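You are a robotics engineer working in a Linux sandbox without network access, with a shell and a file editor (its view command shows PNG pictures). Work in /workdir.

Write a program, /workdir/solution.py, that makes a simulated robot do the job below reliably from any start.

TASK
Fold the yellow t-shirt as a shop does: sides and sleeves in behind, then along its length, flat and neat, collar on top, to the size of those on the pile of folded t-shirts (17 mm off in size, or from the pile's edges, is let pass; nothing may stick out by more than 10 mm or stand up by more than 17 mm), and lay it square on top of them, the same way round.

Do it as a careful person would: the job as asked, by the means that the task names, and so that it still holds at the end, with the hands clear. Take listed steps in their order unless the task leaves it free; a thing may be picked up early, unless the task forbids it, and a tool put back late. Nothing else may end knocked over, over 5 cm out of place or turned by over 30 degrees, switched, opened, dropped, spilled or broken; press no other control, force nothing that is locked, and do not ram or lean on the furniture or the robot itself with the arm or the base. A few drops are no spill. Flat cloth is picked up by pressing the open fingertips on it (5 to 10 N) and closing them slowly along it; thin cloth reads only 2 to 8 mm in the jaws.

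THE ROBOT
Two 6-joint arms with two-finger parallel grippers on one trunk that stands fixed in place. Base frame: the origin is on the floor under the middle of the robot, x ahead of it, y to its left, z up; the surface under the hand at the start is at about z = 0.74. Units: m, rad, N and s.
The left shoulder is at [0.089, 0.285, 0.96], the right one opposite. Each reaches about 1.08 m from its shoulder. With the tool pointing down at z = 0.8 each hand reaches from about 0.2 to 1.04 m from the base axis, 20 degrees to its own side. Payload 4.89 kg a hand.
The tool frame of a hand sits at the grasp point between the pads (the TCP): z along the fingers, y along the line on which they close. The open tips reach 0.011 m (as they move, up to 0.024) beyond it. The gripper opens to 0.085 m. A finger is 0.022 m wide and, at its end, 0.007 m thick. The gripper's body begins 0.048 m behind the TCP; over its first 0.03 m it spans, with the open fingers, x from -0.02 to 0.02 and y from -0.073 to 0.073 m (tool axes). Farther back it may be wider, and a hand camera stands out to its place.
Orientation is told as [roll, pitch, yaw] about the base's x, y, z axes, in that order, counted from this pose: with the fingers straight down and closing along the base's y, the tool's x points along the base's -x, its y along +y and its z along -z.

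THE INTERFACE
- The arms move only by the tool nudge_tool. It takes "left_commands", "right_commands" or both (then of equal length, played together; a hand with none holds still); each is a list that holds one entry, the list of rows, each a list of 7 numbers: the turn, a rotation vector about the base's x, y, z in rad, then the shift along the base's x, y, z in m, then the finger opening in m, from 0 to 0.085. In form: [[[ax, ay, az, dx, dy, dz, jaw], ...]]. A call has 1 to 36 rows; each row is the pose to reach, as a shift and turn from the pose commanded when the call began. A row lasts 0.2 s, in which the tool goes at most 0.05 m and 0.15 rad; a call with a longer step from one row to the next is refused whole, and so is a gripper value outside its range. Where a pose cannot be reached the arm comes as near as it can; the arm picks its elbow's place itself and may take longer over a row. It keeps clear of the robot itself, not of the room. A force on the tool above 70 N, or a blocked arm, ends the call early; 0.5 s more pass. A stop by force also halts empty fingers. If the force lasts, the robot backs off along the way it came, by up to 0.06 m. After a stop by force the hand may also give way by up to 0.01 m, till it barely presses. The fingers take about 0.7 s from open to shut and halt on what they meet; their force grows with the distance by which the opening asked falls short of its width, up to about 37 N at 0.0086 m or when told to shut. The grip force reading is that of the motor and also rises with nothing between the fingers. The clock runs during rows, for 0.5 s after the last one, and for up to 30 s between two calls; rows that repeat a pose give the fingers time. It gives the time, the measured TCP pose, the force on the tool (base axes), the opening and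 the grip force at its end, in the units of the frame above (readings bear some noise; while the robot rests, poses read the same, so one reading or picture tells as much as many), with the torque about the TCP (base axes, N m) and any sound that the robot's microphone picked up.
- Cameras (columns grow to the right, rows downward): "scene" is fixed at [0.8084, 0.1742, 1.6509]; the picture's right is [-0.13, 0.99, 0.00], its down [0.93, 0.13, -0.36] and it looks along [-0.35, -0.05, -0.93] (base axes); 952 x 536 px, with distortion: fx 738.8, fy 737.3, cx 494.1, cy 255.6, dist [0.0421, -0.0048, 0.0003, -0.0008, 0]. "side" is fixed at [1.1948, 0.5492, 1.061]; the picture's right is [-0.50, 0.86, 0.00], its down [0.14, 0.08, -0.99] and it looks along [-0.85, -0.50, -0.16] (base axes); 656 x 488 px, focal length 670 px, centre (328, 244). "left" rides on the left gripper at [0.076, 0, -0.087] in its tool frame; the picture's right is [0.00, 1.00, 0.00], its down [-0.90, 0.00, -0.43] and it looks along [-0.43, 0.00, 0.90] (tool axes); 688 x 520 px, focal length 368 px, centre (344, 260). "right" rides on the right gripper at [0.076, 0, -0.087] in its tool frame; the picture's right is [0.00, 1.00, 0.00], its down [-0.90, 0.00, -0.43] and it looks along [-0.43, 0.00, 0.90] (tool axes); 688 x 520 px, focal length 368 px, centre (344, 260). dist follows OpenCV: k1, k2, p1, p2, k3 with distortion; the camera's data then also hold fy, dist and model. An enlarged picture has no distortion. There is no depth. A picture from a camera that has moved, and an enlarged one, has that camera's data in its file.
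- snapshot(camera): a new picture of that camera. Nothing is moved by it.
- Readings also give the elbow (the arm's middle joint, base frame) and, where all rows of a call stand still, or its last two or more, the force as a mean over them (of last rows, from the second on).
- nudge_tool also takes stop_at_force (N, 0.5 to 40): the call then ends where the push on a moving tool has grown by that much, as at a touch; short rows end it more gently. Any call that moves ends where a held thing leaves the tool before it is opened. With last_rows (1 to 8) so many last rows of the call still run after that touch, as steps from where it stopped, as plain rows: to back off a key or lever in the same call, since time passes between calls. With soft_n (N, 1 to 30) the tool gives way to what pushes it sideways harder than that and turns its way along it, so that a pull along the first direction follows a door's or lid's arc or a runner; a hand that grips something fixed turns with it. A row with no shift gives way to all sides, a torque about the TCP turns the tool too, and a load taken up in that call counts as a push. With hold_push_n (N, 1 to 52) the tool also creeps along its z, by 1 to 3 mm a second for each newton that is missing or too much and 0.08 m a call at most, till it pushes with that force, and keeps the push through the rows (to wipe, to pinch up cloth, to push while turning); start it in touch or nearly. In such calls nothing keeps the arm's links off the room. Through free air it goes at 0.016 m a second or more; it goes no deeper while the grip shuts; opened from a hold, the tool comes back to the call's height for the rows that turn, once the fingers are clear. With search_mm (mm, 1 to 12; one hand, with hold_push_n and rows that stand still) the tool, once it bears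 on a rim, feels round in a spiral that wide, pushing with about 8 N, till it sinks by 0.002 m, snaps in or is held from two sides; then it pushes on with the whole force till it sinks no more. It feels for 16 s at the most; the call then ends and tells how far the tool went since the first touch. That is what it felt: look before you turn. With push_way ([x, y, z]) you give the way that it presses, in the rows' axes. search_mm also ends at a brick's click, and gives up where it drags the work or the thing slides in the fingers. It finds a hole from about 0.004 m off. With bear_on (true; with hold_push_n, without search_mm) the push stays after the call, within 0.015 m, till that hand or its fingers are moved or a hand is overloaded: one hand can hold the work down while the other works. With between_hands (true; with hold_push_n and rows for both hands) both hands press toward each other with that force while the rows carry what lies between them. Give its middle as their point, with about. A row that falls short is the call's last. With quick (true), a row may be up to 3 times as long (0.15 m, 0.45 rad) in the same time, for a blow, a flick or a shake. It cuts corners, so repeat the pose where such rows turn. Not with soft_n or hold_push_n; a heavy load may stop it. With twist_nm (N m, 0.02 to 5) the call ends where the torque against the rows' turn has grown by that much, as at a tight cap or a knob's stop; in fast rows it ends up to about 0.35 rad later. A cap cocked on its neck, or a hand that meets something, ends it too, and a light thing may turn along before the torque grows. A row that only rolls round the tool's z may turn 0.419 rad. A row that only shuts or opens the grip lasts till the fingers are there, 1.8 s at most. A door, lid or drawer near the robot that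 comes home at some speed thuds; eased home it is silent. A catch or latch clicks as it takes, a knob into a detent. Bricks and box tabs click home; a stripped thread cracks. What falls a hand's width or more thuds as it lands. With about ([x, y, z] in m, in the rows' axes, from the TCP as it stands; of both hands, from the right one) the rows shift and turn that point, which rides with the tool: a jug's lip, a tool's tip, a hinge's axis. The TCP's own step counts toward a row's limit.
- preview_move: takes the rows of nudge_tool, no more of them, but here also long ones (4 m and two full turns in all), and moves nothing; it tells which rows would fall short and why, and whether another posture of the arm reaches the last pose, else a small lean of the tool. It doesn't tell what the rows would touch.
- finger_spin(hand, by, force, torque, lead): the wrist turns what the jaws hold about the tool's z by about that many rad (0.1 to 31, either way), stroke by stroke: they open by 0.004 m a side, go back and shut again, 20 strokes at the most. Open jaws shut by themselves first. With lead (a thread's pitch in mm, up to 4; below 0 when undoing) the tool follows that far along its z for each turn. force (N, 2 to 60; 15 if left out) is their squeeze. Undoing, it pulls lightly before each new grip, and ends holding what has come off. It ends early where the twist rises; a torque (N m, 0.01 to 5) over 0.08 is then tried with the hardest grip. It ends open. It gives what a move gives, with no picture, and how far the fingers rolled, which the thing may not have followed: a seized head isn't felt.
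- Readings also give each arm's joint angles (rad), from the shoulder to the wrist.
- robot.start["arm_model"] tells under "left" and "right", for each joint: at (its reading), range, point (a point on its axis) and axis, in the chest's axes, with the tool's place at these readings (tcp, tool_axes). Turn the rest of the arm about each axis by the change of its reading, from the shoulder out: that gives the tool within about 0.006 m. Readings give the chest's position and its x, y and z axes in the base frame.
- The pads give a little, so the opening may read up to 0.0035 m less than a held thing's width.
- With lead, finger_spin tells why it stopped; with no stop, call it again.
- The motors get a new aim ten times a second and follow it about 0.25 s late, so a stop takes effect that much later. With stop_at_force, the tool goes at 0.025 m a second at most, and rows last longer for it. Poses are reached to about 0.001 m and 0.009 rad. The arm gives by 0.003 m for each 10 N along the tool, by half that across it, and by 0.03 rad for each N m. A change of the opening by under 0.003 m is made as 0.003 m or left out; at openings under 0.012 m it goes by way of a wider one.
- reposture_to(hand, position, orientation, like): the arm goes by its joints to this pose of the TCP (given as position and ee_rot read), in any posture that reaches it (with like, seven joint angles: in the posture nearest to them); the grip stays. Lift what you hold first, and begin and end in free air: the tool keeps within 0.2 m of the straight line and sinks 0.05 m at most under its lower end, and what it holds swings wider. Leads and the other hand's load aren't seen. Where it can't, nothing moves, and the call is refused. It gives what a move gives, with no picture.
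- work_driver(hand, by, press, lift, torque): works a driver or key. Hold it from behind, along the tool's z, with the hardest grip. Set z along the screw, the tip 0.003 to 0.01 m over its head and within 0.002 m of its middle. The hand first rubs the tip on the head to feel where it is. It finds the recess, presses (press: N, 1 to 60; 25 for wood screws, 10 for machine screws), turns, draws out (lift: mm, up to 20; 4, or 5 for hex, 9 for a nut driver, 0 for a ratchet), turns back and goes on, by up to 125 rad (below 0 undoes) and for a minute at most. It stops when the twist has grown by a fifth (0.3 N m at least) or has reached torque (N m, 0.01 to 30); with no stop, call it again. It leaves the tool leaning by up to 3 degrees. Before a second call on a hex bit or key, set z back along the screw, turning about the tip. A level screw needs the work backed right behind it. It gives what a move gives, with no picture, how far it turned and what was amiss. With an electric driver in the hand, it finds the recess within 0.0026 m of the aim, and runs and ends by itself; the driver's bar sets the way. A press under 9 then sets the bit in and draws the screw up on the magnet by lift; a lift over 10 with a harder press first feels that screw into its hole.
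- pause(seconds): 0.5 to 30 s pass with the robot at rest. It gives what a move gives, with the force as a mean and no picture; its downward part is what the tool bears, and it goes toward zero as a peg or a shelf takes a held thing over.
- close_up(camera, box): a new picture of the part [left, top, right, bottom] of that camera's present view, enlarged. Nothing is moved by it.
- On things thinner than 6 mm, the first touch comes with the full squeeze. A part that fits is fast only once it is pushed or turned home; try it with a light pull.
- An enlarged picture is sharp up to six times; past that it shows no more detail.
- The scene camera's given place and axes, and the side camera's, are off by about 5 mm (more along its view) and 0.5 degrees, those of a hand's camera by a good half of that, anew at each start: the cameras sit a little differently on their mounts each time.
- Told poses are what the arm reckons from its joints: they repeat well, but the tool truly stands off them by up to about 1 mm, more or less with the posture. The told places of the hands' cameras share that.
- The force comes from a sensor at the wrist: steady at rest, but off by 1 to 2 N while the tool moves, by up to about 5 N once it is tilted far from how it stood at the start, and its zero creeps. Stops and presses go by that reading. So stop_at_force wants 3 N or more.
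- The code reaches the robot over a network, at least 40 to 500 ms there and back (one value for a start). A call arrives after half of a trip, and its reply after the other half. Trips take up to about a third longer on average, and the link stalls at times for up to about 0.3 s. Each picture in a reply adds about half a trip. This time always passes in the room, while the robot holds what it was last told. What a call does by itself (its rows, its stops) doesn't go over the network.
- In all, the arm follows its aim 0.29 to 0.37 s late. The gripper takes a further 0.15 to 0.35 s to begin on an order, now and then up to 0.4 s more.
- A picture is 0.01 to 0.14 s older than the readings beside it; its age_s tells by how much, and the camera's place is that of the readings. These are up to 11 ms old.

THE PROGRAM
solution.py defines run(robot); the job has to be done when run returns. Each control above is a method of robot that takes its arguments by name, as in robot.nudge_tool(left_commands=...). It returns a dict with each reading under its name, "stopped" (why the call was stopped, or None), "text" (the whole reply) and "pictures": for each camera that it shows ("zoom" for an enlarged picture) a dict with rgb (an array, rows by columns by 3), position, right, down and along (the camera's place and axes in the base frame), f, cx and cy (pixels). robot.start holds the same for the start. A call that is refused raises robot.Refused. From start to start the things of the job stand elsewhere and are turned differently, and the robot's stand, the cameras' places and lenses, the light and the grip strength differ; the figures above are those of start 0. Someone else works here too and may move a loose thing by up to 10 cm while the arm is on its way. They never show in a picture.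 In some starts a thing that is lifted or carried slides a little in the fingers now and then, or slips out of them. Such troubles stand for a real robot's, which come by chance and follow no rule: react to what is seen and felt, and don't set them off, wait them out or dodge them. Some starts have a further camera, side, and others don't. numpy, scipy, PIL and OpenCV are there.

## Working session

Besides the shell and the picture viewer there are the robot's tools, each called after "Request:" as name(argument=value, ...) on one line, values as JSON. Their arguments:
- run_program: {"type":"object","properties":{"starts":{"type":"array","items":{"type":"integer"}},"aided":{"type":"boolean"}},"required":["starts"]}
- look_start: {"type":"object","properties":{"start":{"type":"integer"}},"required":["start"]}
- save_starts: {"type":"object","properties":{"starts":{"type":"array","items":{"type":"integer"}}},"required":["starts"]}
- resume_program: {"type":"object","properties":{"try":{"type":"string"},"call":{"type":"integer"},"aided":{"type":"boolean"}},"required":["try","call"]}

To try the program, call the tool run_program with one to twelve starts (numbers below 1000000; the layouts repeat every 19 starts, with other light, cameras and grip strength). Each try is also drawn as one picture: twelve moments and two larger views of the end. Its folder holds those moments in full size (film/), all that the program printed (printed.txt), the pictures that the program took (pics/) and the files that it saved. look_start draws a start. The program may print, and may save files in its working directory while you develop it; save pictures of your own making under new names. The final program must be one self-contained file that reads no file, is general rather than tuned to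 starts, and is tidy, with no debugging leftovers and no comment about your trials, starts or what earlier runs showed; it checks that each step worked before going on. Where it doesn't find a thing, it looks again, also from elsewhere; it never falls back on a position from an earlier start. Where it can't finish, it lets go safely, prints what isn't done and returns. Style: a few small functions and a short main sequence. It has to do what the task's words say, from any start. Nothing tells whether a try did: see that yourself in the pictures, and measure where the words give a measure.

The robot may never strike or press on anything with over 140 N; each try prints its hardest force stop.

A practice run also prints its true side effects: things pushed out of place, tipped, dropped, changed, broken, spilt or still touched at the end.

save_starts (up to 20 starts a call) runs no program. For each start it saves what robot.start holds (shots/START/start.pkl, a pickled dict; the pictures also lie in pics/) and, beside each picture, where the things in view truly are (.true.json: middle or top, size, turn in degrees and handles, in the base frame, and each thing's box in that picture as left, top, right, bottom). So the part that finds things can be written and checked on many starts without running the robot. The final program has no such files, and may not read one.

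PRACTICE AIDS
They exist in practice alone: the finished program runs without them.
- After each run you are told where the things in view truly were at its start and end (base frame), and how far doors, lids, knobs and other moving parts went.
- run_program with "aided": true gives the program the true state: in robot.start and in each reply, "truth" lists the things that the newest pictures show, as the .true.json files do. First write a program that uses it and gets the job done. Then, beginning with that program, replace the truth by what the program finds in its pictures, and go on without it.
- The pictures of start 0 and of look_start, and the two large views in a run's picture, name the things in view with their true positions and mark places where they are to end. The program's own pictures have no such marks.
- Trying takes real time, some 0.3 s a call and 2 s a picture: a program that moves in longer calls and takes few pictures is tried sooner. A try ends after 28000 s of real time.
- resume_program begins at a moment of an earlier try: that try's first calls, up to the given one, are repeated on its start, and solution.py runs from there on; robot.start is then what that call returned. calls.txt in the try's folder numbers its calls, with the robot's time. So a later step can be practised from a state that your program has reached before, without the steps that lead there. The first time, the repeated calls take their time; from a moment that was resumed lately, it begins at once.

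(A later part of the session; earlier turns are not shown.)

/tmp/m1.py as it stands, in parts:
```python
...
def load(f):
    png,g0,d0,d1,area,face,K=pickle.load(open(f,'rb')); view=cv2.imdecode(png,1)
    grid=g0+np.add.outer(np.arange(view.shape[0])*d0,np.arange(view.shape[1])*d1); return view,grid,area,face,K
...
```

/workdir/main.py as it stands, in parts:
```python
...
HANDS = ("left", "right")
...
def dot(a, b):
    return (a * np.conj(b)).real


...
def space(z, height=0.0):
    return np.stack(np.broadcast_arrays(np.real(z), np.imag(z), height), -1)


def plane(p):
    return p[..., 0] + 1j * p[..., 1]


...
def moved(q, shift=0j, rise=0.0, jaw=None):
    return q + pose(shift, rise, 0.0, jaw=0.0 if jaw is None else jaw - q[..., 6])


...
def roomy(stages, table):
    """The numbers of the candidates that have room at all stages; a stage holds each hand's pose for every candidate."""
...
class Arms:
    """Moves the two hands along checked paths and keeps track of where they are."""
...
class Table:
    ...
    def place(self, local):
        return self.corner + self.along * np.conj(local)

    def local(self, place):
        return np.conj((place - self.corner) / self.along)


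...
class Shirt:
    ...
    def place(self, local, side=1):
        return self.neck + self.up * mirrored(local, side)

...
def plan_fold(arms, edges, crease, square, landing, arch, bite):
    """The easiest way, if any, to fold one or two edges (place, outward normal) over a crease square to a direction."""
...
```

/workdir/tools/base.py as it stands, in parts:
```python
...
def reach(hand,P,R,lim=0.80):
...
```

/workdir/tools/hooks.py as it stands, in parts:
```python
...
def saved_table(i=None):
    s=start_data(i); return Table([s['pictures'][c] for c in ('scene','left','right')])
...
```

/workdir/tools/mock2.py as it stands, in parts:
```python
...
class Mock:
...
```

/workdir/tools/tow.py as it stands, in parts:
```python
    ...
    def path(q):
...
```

View /workdir/viz/a.jpg

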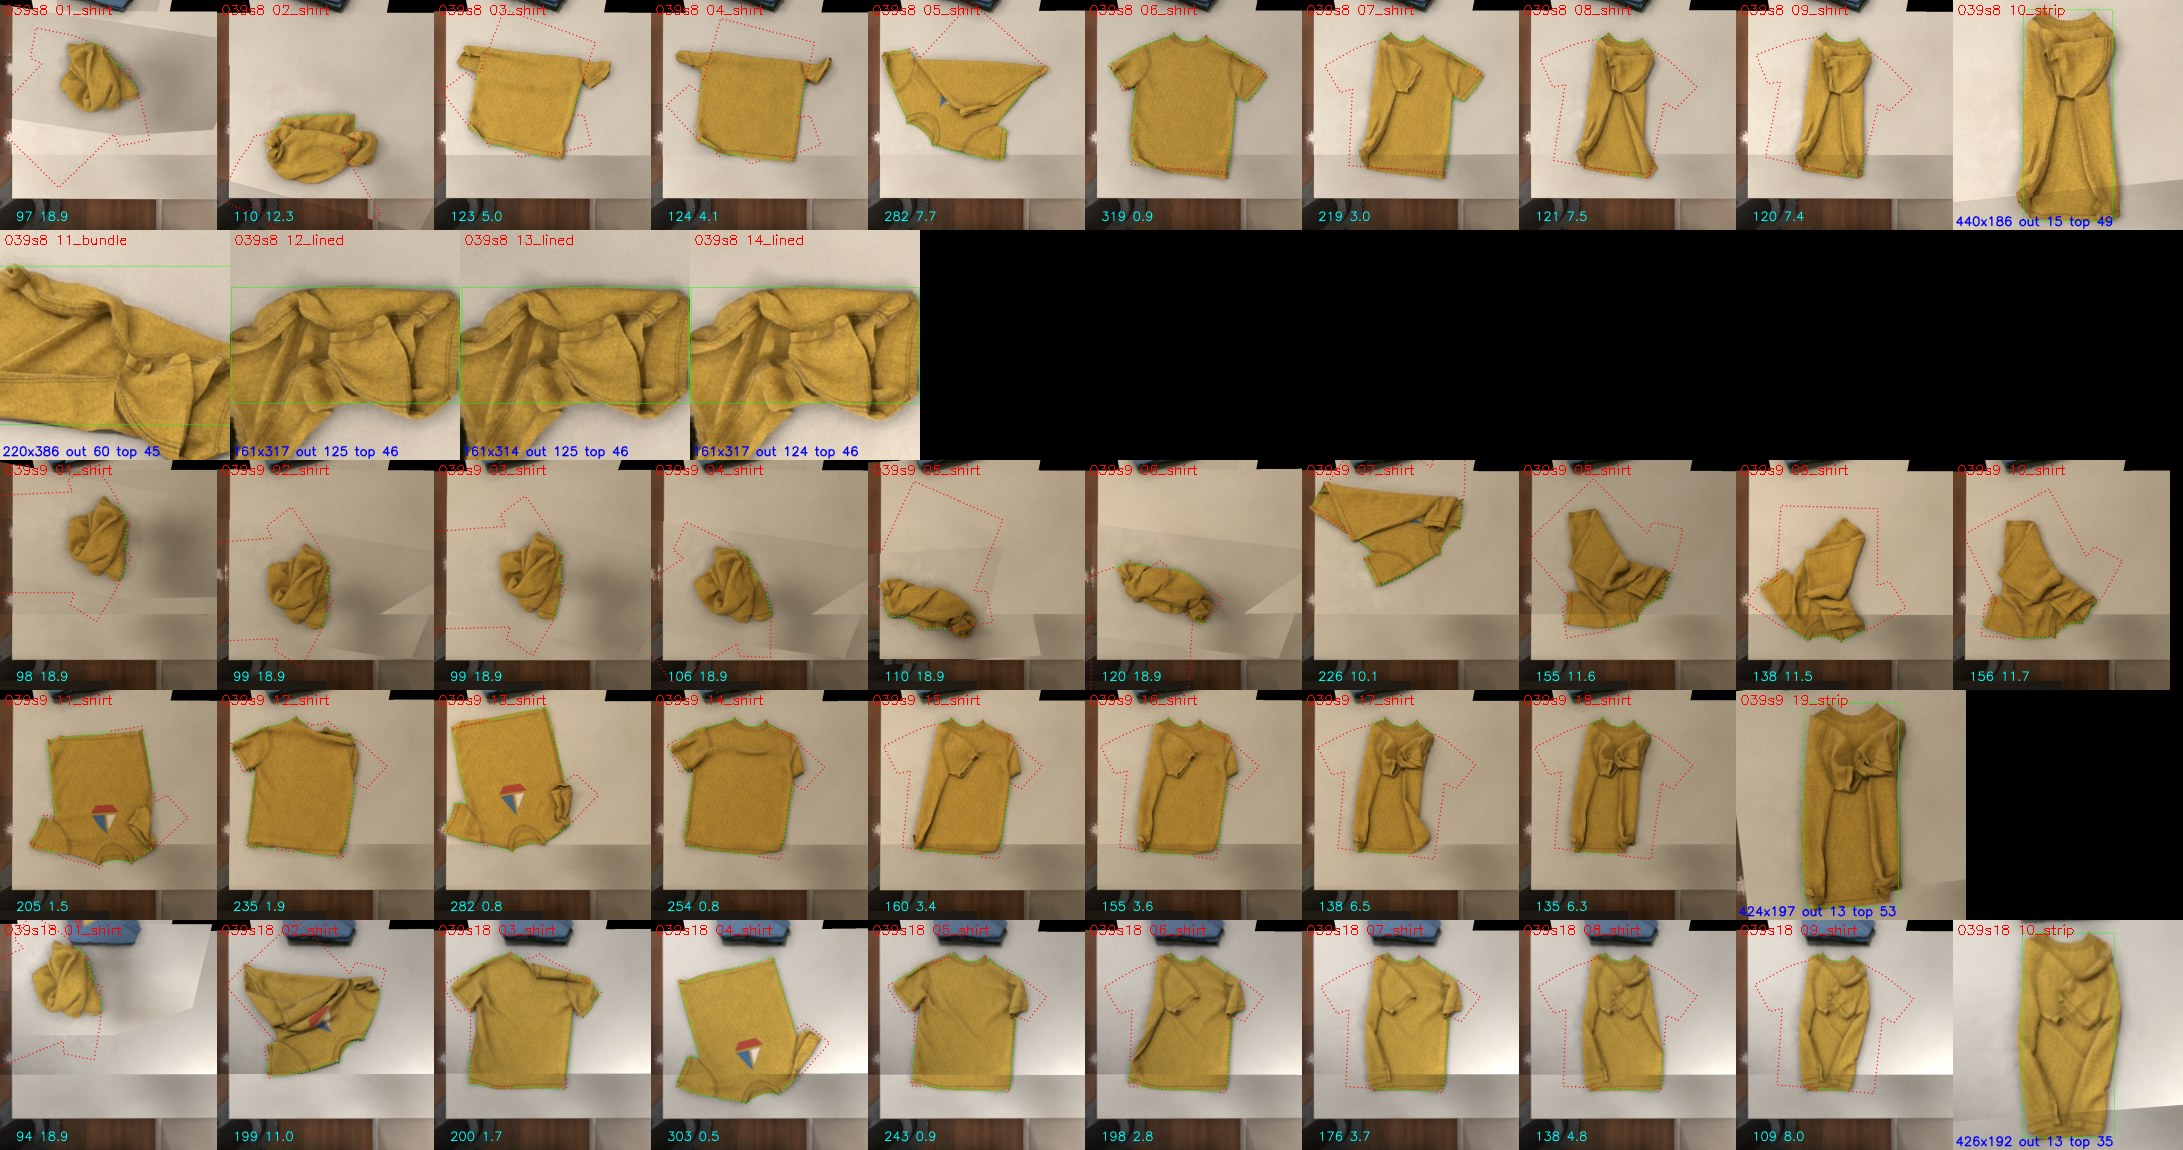

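```bash
cd /workdir
cat > /tmp/feasL.py <<'E'
import sys,pickle,time; sys.path[:0]=['/workdir/tools','/workdir']
import hooks; from hooks import *
hooks.say=lambda *a:None
from mock2 import Mock
P=SimpleNamespace(d=0,lean=.65)
def fold_path(held, outward, crease, square, landing, arch):
    radius = dot(plane(held) - crease, square); path = []
    for t in np.linspace(0, 1, 9)[1:]:
        step = moved(held, (P.d*min(1,2.5*t)-radius * (1 - np.cos(np.pi * t))) * square, (arch * radius+.7*P.d) * np.sin(np.pi * t) + landing * t ** 0.5, 0.0)
        step[4:6] += space(P.lean * t * outward)[:2]
        path.append(step)
    return path
main.fold_path=fold_path
def _e(arms,options):
    stages = [{h: np.reshape([o[1][h][k] for o in options], (-1, 7)) for h in HANDS} for k in (0, -1, 4, 6)]
    return len(roomy(stages,arms.table))>0
main.easiest=_e
for st in map(int,sys.argv[1:]):
    table=saved_table(st); arms=Arms(Mock(st,[]),table); pile=pickle.load(open(f'/workdir/runs/025_start{st}/seen.pkl','rb'))['pile']; tree=cKDTree(space(pile.points))
    print('stand',st)
    for P.d,P.lean in ((0,.65),(0,.35),(.07,.65),(.07,.4),(.14,.65),(.14,.4)):
        out=[]
        for d in (-30,-15,0,15,30):
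            up=table.along*np.exp(-1j*np.radians(d)); s=''
            for v in (.1,.14,.18,.22):
                for u in (.22,.26,.30,.34,.38):
                    c=table.place(complex(u,v)); o=c+up*np.array([.21+.09j,.21,.21-.09j,-.21+.09j,-.21-.09j])
                    ok=tree.query(space(o))[0].min()>.04 and table.local(o).imag.min()>-.015 and table.local(o).real.min()>-.015
                    s+='-' if not ok else '#' if plan_fold(arms,[(c+up*z,up) for z in (.19+.074j,.19-.074j)],c-.05*up,up,.025,.5,.036) else '.'
                s+=' '
            out.append(s)
        print('d %.2f lean %.2f'%(P.d,P.lean),'| '.join(out),flush=True)
E
cd /tmp/runs/999_start0 && (python3 /tmp/feasL.py 5 6 9 > /tmp/o2.txt &); python3 /tmp/feasL.py 8 7 18; sleep 5; cat /tmp/o2.txt
```

```text
stand 8
d 0.00 lean 0.65 ----- ----- ....- ....- | ----- ....- ....- ...-- | ....- ....- ....- ...-- | ----- ....- ....- ....- | ----- ----- ....- ...-- 
d 0.00 lean 0.35 ----- ----- ....- ....- | ----- ....- ....- ...-- | ...#- ..#.- ....- ...-- | ----- ....- ....- ....- | ----- ----- ....- ...-- 
d 0.07 lean 0.65 ----- ----- ....- ....- | ----- ....- ....- ...-- | ....- ....- ....- ...-- | ----- ....- ....- ....- | ----- ----- ....- ...-- 
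d 0.07 lean 0.40 ----- ----- ....- ....- | ----- ...#- ...#- ...-- | ..##- .##.- .#..- ...-- | ----- ....- ....- ....- | ----- ----- ....- ...-- 
d 0.14 lean 0.65 ----- ----- ....- ....- | ----- ...#- ...#- ...-- | ..##- .##.- #...- ...-- | ----- ....- ....- ....- | ----- ----- ....- ...-- 
d 0.14 lean 0.40 ----- ----- ...#- ...#- | ----- ####- ..##- ..#-- | ####- ###.- ##..- ...-- | ----- ....- ....- ....- | ----- ----- ....- ...-- 
stand 7
d 0.00 lean 0.65 ----- ----- ..... ...-- | ----- ....- ...-- ...-- | ...-- ...-- ...-- ...-- | ----- ....- ...-- ...-- | ----- ----- ...-- ...-- 
d 0.00 lean 0.35 ----- ----- ..... ...-- | ----- ....- ...-- ...-- | ...-- ...-- ...-- ...-- | ----- ...#- ...-- ...-- | ----- ----- ..#-- ..#-- 
d 0.07 lean 0.65 ----- ----- ..... ...-- | ----- ....- ...-- ...-- | ...-- ...-- ...-- ...-- | ----- ...#- ...-- ...-- | ----- ----- .##-- ...-- 
d 0.07 lean 0.40 ----- ----- ..### ...-- | ----- ...#- ..#-- .##-- | ...-- ...-- ...-- ...-- | ----- ..##- ...-- ...-- | ----- ----- .##-- ..#-- 
d 0.14 lean 0.65 ----- ----- ...## ...-- | ----- ...#- ..#-- ..#-- | ..#-- ...-- ...-- ...-- | ----- ..##- ...-- ...-- | ----- ----- .##-- ..#-- 
d 0.14 lean 0.40 ----- ----- ##### .##-- | ----- .###- .##-- ###-- | .##-- ..#-- ..#-- ...-- | ----- .###- ..#-- ...-- | ----- ----- ###-- ..#-- 
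stand 18
d 0.00 lean 0.65 ----- ----- ..--- ..--- | ----- ..--- ..--. ..--- | ..--- ..--- ..--- ..--. | ----- ...-- ..--- ..--- | ----- ----- ..--- ..--- 
d 0.00 lean 0.35 ----- ----- ..--- ..--- | ----- ..--- ..--. ..--- | ..--- ..--- ..--- ..--. | ----- ...-- ..--- ..--- | ----- ----- ..--- ..--- 
d 0.07 lean 0.65 ----- ----- ..--- ..--- | ----- ..--- ..--. ..--- | ..--- ..--- ..--- ..--. | ----- ...-- ..--- ..--- | ----- ----- ..--- ..--- 
d 0.07 lean 0.40 ----- ----- ..--- ..--- | ----- ..--- ..--. ..--- | ..--- .#--- .#--- ..--. | ----- ...-- ..--- ..--- | ----- ----- ..--- ..--- 
d 0.14 lean 0.65 ----- ----- ..--- ..--- | ----- ..--- ..--. ..--- | ..--- .#--- #.--- ..--. | ----- ...-- ..--- ..--- | ----- ----- ..--- ..--- 
d 0.14 lean 0.40 ----- ----- ..--- ..--- | ----- ##--- ..--. ..--- | ##--- ##--- ##--- ..--. | ----- ...-- ..--- ..--- | ----- ----- ..--- ..--- 
stand 5
d 0.00 lean 0.65 ----- ----- ...-- ...-- | ----- ...-- ...-- ...-- | ...-- ...-- ...-- ...-- | ----- ...-- ...-- ...-- | ----- ----- ...-- ...-- 
d 0.00 lean 0.35 ----- ----- ...-- ...-- | ----- ...-- ...-- ...-- | ...-- ...-- ...-- ...-- | ----- ...-- ...-- ...-- | ----- ----- ...-- ...-- 
d 0.07 lean 0.65 ----- ----- ...-- ...-- | ----- ...-- ...-- ...-- | ...-- ...-- ...-- ...-- | ----- ...-- ...-- ...-- | ----- ----- ...-- ...-- 
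d 0.07 lean 0.40 ----- ----- ...-- ...-- | ----- ...-- ...-- ...-- | ...-- ...-- ..#-- ..#-- | ----- ...-- ...-- ...-- | ----- ----- ...-- ...-- 
d 0.14 lean 0.65 ----- ----- ...-- ...-- | ----- ...-- ...-- ...-- | ...-- ...-- ..#-- .##-- | ----- ...-- ...-- ...-- | ----- ----- ...-- ...-- 
d 0.14 lean 0.40 ----- ----- ...-- ...-- | ----- .##-- ..#-- ...-- | ..#-- .##-- ###-- ###-- | ----- ...-- ...-- ...-- | ----- ----- ...-- ...-- 
stand 6
d 0.00 lean 0.65 ----- ----- ....- ....- | ----- ....- ....- ....- | ...#- ....- ....- ..... | ----- ...## ...#- ...#- | ----- ----- ...#- ...#- 
d 0.00 lean 0.35 ----- ----- ...#- ...#- | ----- ....- ....- ....- | ..##- ...#- ....- ..... | ----- ...## ...#- ...#- | ----- ----- ..##- ..##- 
d 0.07 lean 0.65 ----- ----- ....- ....- | ----- ....- ....- ....- | .###- ..##- ...#- ....# | ----- ..### ..##- ..##- | ----- ----- ..##- .###- 
d 0.07 lean 0.40 ----- ----- ..##- ..##- | ----- ...#- ...#- ...#- | .###- .###- ...#- ...## | ----- .#### .###- ..##- | ----- ----- .###- .###- 
d 0.14 lean 0.65 ----- ----- ..##- ..##- | ----- ..##- ..##- ...#- | ####- ####- ..##- ...## | ----- ##### ####- .###- | ----- ----- ####- ####- 
d 0.14 lean 0.40 ----- ----- ####- ####- | ----- ####- .###- .###- | ####- ####- .###- ..### | ----- ##### ####- .###- | ----- ----- ####- ####- 
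stand 9
d 0.00 lean 0.65 ----- ----- ...-- ...-- | ----- ...-- ....- ....- | ....- ...-- ....- ...-- | ----- ...-- ...-- ...-- | ----- ----- ...-- ....- 
d 0.00 lean 0.35 ----- ----- ...-- ...-- | ----- ...-- ....- ....- | ....- ...-- ....- ...-- | ----- ...-- ...-- ...-- | ----- ----- ...-- ....- 
d 0.07 lean 0.65 ----- ----- ...-- ...-- | ----- ...-- ....- ....- | ....- ...-- ....- ...-- | ----- ...-- ...-- ...-- | ----- ----- ...-- ....- 
d 0.07 lean 0.40 ----- ----- ...-- ...-- | ----- ...-- ....- ....- | ...#- ..#-- ..#.- ...-- | ----- ...-- ...-- ...-- | ----- ----- ...-- ....- 
d 0.14 lean 0.65 ----- ----- ...-- ...-- | ----- ...-- ....- ....- | ...#- ..#-- .#..- ...-- | ----- ...-- ...-- ...-- | ----- ----- ...-- ....- 
d 0.14 lean 0.40 ----- ----- ...-- ...-- | ----- ..#-- ...#- ...#- | .###- ###-- ###.- ...-- | ----- ...-- ...-- ...-- | ----- ----- ...-- ....- 
```

```bash
cd /tmp/runs/999_start0 && python3 - <<'E'
s=open('/tmp/feasL.py').read()
s=s.replace("((0,.65),(0,.35),(.07,.65),(.07,.4),(.14,.65),(.14,.4))","((0,.2),(0,0),(.05,.2),(.05,0),(.1,.2),(.1,0))").replace("(-30,-15,0,15,30)","(-15,0,15)").replace("(.1,.14,.18,.22)","(.1,.13,.16,.19,.22)").replace("(.22,.26,.30,.34,.38)","(.22,.24,.26,.28,.30,.32,.34,.36)").replace(".min()>.04 and",".min()>.03 and (table.local(c+up*(P.d-.29+np.array([.074j,-.074j]))).real.min()>-.025) and")
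open('/tmp/feasL.py','w').write(s)
E
(python3 /tmp/feasL.py 5 6 9 > /tmp/o2.txt &); python3 /tmp/feasL.py 8 7 18; sleep 8; cat /tmp/o2.txt
```

```text
stand 8
d 0.00 lean 0.20 -------- ---...## ---....# ---....- ---....- | ---##### ---###.. ---..... ---....- ---....- | -------- ---..... ---..... ---..... ---..... 
d 0.00 lean 0.00 -------- ---##### ---.#### ---..#.- ---....- | ---##### ---###.. ---##... ---....- ---....- | -------- ---..... ---..... ---..... ---..... 
d 0.05 lean 0.20 -------- -..##### -...#### -....#.- -......- | .####### ######.. #####... ..#....- .......- | -------- -....... -....... -....... -....... 
d 0.05 lean 0.00 -------- -####### -####### -.#####- -..###.- | ######## ######.. #####... ####...- .......- | -------- -.#..... -....... -....... -....... 
d 0.10 lean 0.20 -------- ######## .####### ..#####- ...###.- | ######## ######.. #####... ####...- .......- | -------- ........ ........ ........ ........ 
d 0.10 lean 0.00 -------- ######## ######## #######- ######.- | ######## ######.. #####... ####...- ##.....- | -------- ###..... #....... ........ ........ 
stand 7
d 0.00 lean 0.20 -------- ---..### ---.##-- ---.#--- ---..#-- | ---...#- ---...-- ---...-- ---....- ---...-- | -------- ---.#### ---..##- ---....- ---....- 
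d 0.00 lean 0.00 -------- ---##### ---###-- ---##--- ---###-- | ---####- ---.##-- ---..#-- ---...#- ---...-- | -------- ---##### ---####- ---.###- ---..##- 
d 0.05 lean 0.20 -------- -..##### -.####-- -.###--- -.####-- | ...####- .....#-- ......-- ......#- ......-- | -------- -.###### -...###- -....##- -.....#- 
d 0.05 lean 0.00 -------- -####### -#####-- -####--- -#####-- | #######- .#####-- ..####-- ...####- ...###-- | -------- -####### -######- -.#####- -..####- 
d 0.10 lean 0.20 -------- .####### ######-- #####--- ######-- | .######- ..####-- ...###-- ....###- ....##-- | -------- ######## ..#####- ...####- ....###- 
d 0.10 lean 0.00 -------- ######## ######-- #####--- ######-- | #######- ######-- ######-- .######- .#####-- | -------- ######## #######- #######- .######- 
stand 18
d 0.00 lean 0.20 -------- ---.---- ---.---- ---.---. ---.---- | ---##--- ---##--- ---..--- ---..--- ---..--- | -------- ---..--- ---..--- ---..--- ---.---- 
d 0.00 lean 0.00 -------- ---#---- ---.---- ---.---. ---.---- | ---##--- ---##--- ---##--- ---..--- ---..--- | -------- ---..--- ---..--- ---..--- ---.---- 
d 0.05 lean 0.20 -------- -..#---- -...---- -...---. -...---- | .####--- #####--- #####--- ..#..--- .....--- | -------- -....--- -....--- -....--- -...---- 
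d 0.05 lean 0.00 -------- -###---- -###---- -.##---. -..#---- | #####--- #####--- #####--- ####.--- .....--- | -------- -.#..--- -....--- -....--- -...---- 
d 0.10 lean 0.20 -------- ####---- .###---- ..##---. ...#---- | #####--- #####--- #####--- ####.--- .....--- | -------- .....--- .....--- .....--- ....---- 
d 0.10 lean 0.00 -------- ####---- ####---- ####---. ####---- | #####--- #####--- #####--- ####.--- ##...--- | -------- ###..--- #....--- .....--- ....---- 
stand 5
d 0.00 lean 0.20 -------- ---...-- ---...-- ---..--- ---...-- | ---...-- ---...-- ---...#- ---..#-- ---...-- | -------- ---....- ---...-- ---....- ---...-- 
d 0.00 lean 0.00 -------- ---..#-- ---...-- ---..--- ---...-- | ---..#-- ---.##-- ---####- ---.##-- ---...-- | -------- ---....- ---...-- ---....- ---...-- 
d 0.05 lean 0.20 -------- -...##-- -....#-- -....--- -.....-- | .....#-- ....##-- ...####- ...###-- ....##-- | -------- -......- -.....-- -......- -.....-- 
d 0.05 lean 0.00 -------- -..###-- -..###-- -...#--- -....#-- | ..####-- ..####-- .######- .#####-- ...###-- | -------- -....##- -....#-- -...#..- -.....-- 
d 0.10 lean 0.20 -------- .#####-- ..####-- ....#--- .....#-- | ...###-- ..####-- .######- ######-- .#####-- | -------- ......#- ......-- .......- ......-- 
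d 0.10 lean 0.00 -------- ######-- ######-- .####--- ..####-- | ######-- ######-- #######- ######-- ######-- | -------- ...####- ...###-- .####..- ###...-- 
stand 6
d 0.00 lean 0.20 -------- ---..### ---...## ---...## ---..### | ---.#### ---.#### ---.#### ---...## ---....# | -------- ---.#### ---.#### ---.#### ---.#### 
d 0.00 lean 0.00 -------- ---##### ---##### ---##### ---##### | ---##### ---##### ---##### ---##### ---.#### | -------- ---##### ---##### ---##### ---##### 
d 0.05 lean 0.20 -------- -.###### -..##### -..##### -..##### | .####### .####### ..###### ...##### .....### | -------- -.###### -.###### -.###### -.###### 
d 0.05 lean 0.00 -------- -####### -####### -####### -####### | ######## ######## ######## ######## .####### | -------- -####### -####### -####### -####### 
d 0.10 lean 0.20 -------- ######## ######## .####### .####### | ######## ######## ######## .####### ..###### | -------- ######## ######## ######## ######## 
d 0.10 lean 0.00 -------- ######## ######## ######## ######## | ######## ######## ######## ######## ######## | -------- ######## ######## ######## ######## 
stand 9
d 0.00 lean 0.20 -------- ---...-- ---....- ---....- ---..... | ---..### ---..##- ---...#- ---..... ---....- | -------- ---....- ---...-- ---...-- ---....- 
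d 0.00 lean 0.00 -------- ---...-- ---....- ---....- ---..... | ---##### ---####- ---.###- ---..... ---....- | -------- ---....- ---...-- ---...-- ---....- 
d 0.05 lean 0.20 -------- -.....-- -......- -......- -....... | ...##### ...####- ...####- ........ .......- | -------- -......- -.....-- -.....-- -......- 
d 0.05 lean 0.00 -------- -..###-- -...###- -....##- -.....#. | .####### #######- ..#####- ..####.. .......- | -------- -...#..- -.....-- -.....-- -......- 
d 0.10 lean 0.20 -------- ...###-- ....###- .....##- ......#. | ######## #######- #######- .#####.. ...#...- | -------- .......- ......-- ......-- .......- 
d 0.10 lean 0.00 -------- .#####-- .######- ..#####- ...##### | ######## #######- #######- ######.. ####...- | -------- .####..- ###...-- ##....-- .......- 
```

```bash
cd /workdir && ls && ls tools && wc -l main.py && cat solution.py
```

```text
__pycache__
main.py
pics
runs
shots
solution.py
start0
tools
viz
__pycache__
base.py
chain.py
dataset.py
dev.py
exp.py
feas.py
fit.py
geo.py
grid.py
hooks.py
last.sh
main_v18.py
main_v22.py
main_v26.py
main_v27.py
main_v35.py
main_v38.py
marks.py
mk.py
mock.py
mock2.py
mock3.py
osheet.py
piles.json
piles.py
relief.py
sheet.py
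sl.sh
sumlog.sh
t_fit.py
table.py
tables.pkl
tops.py
tow.py
1158 main.py
import sys; sys.path.insert(0,'/workdir/tools')
from hooks import *
def run(robot):
    main.run(Logged(robot))
```

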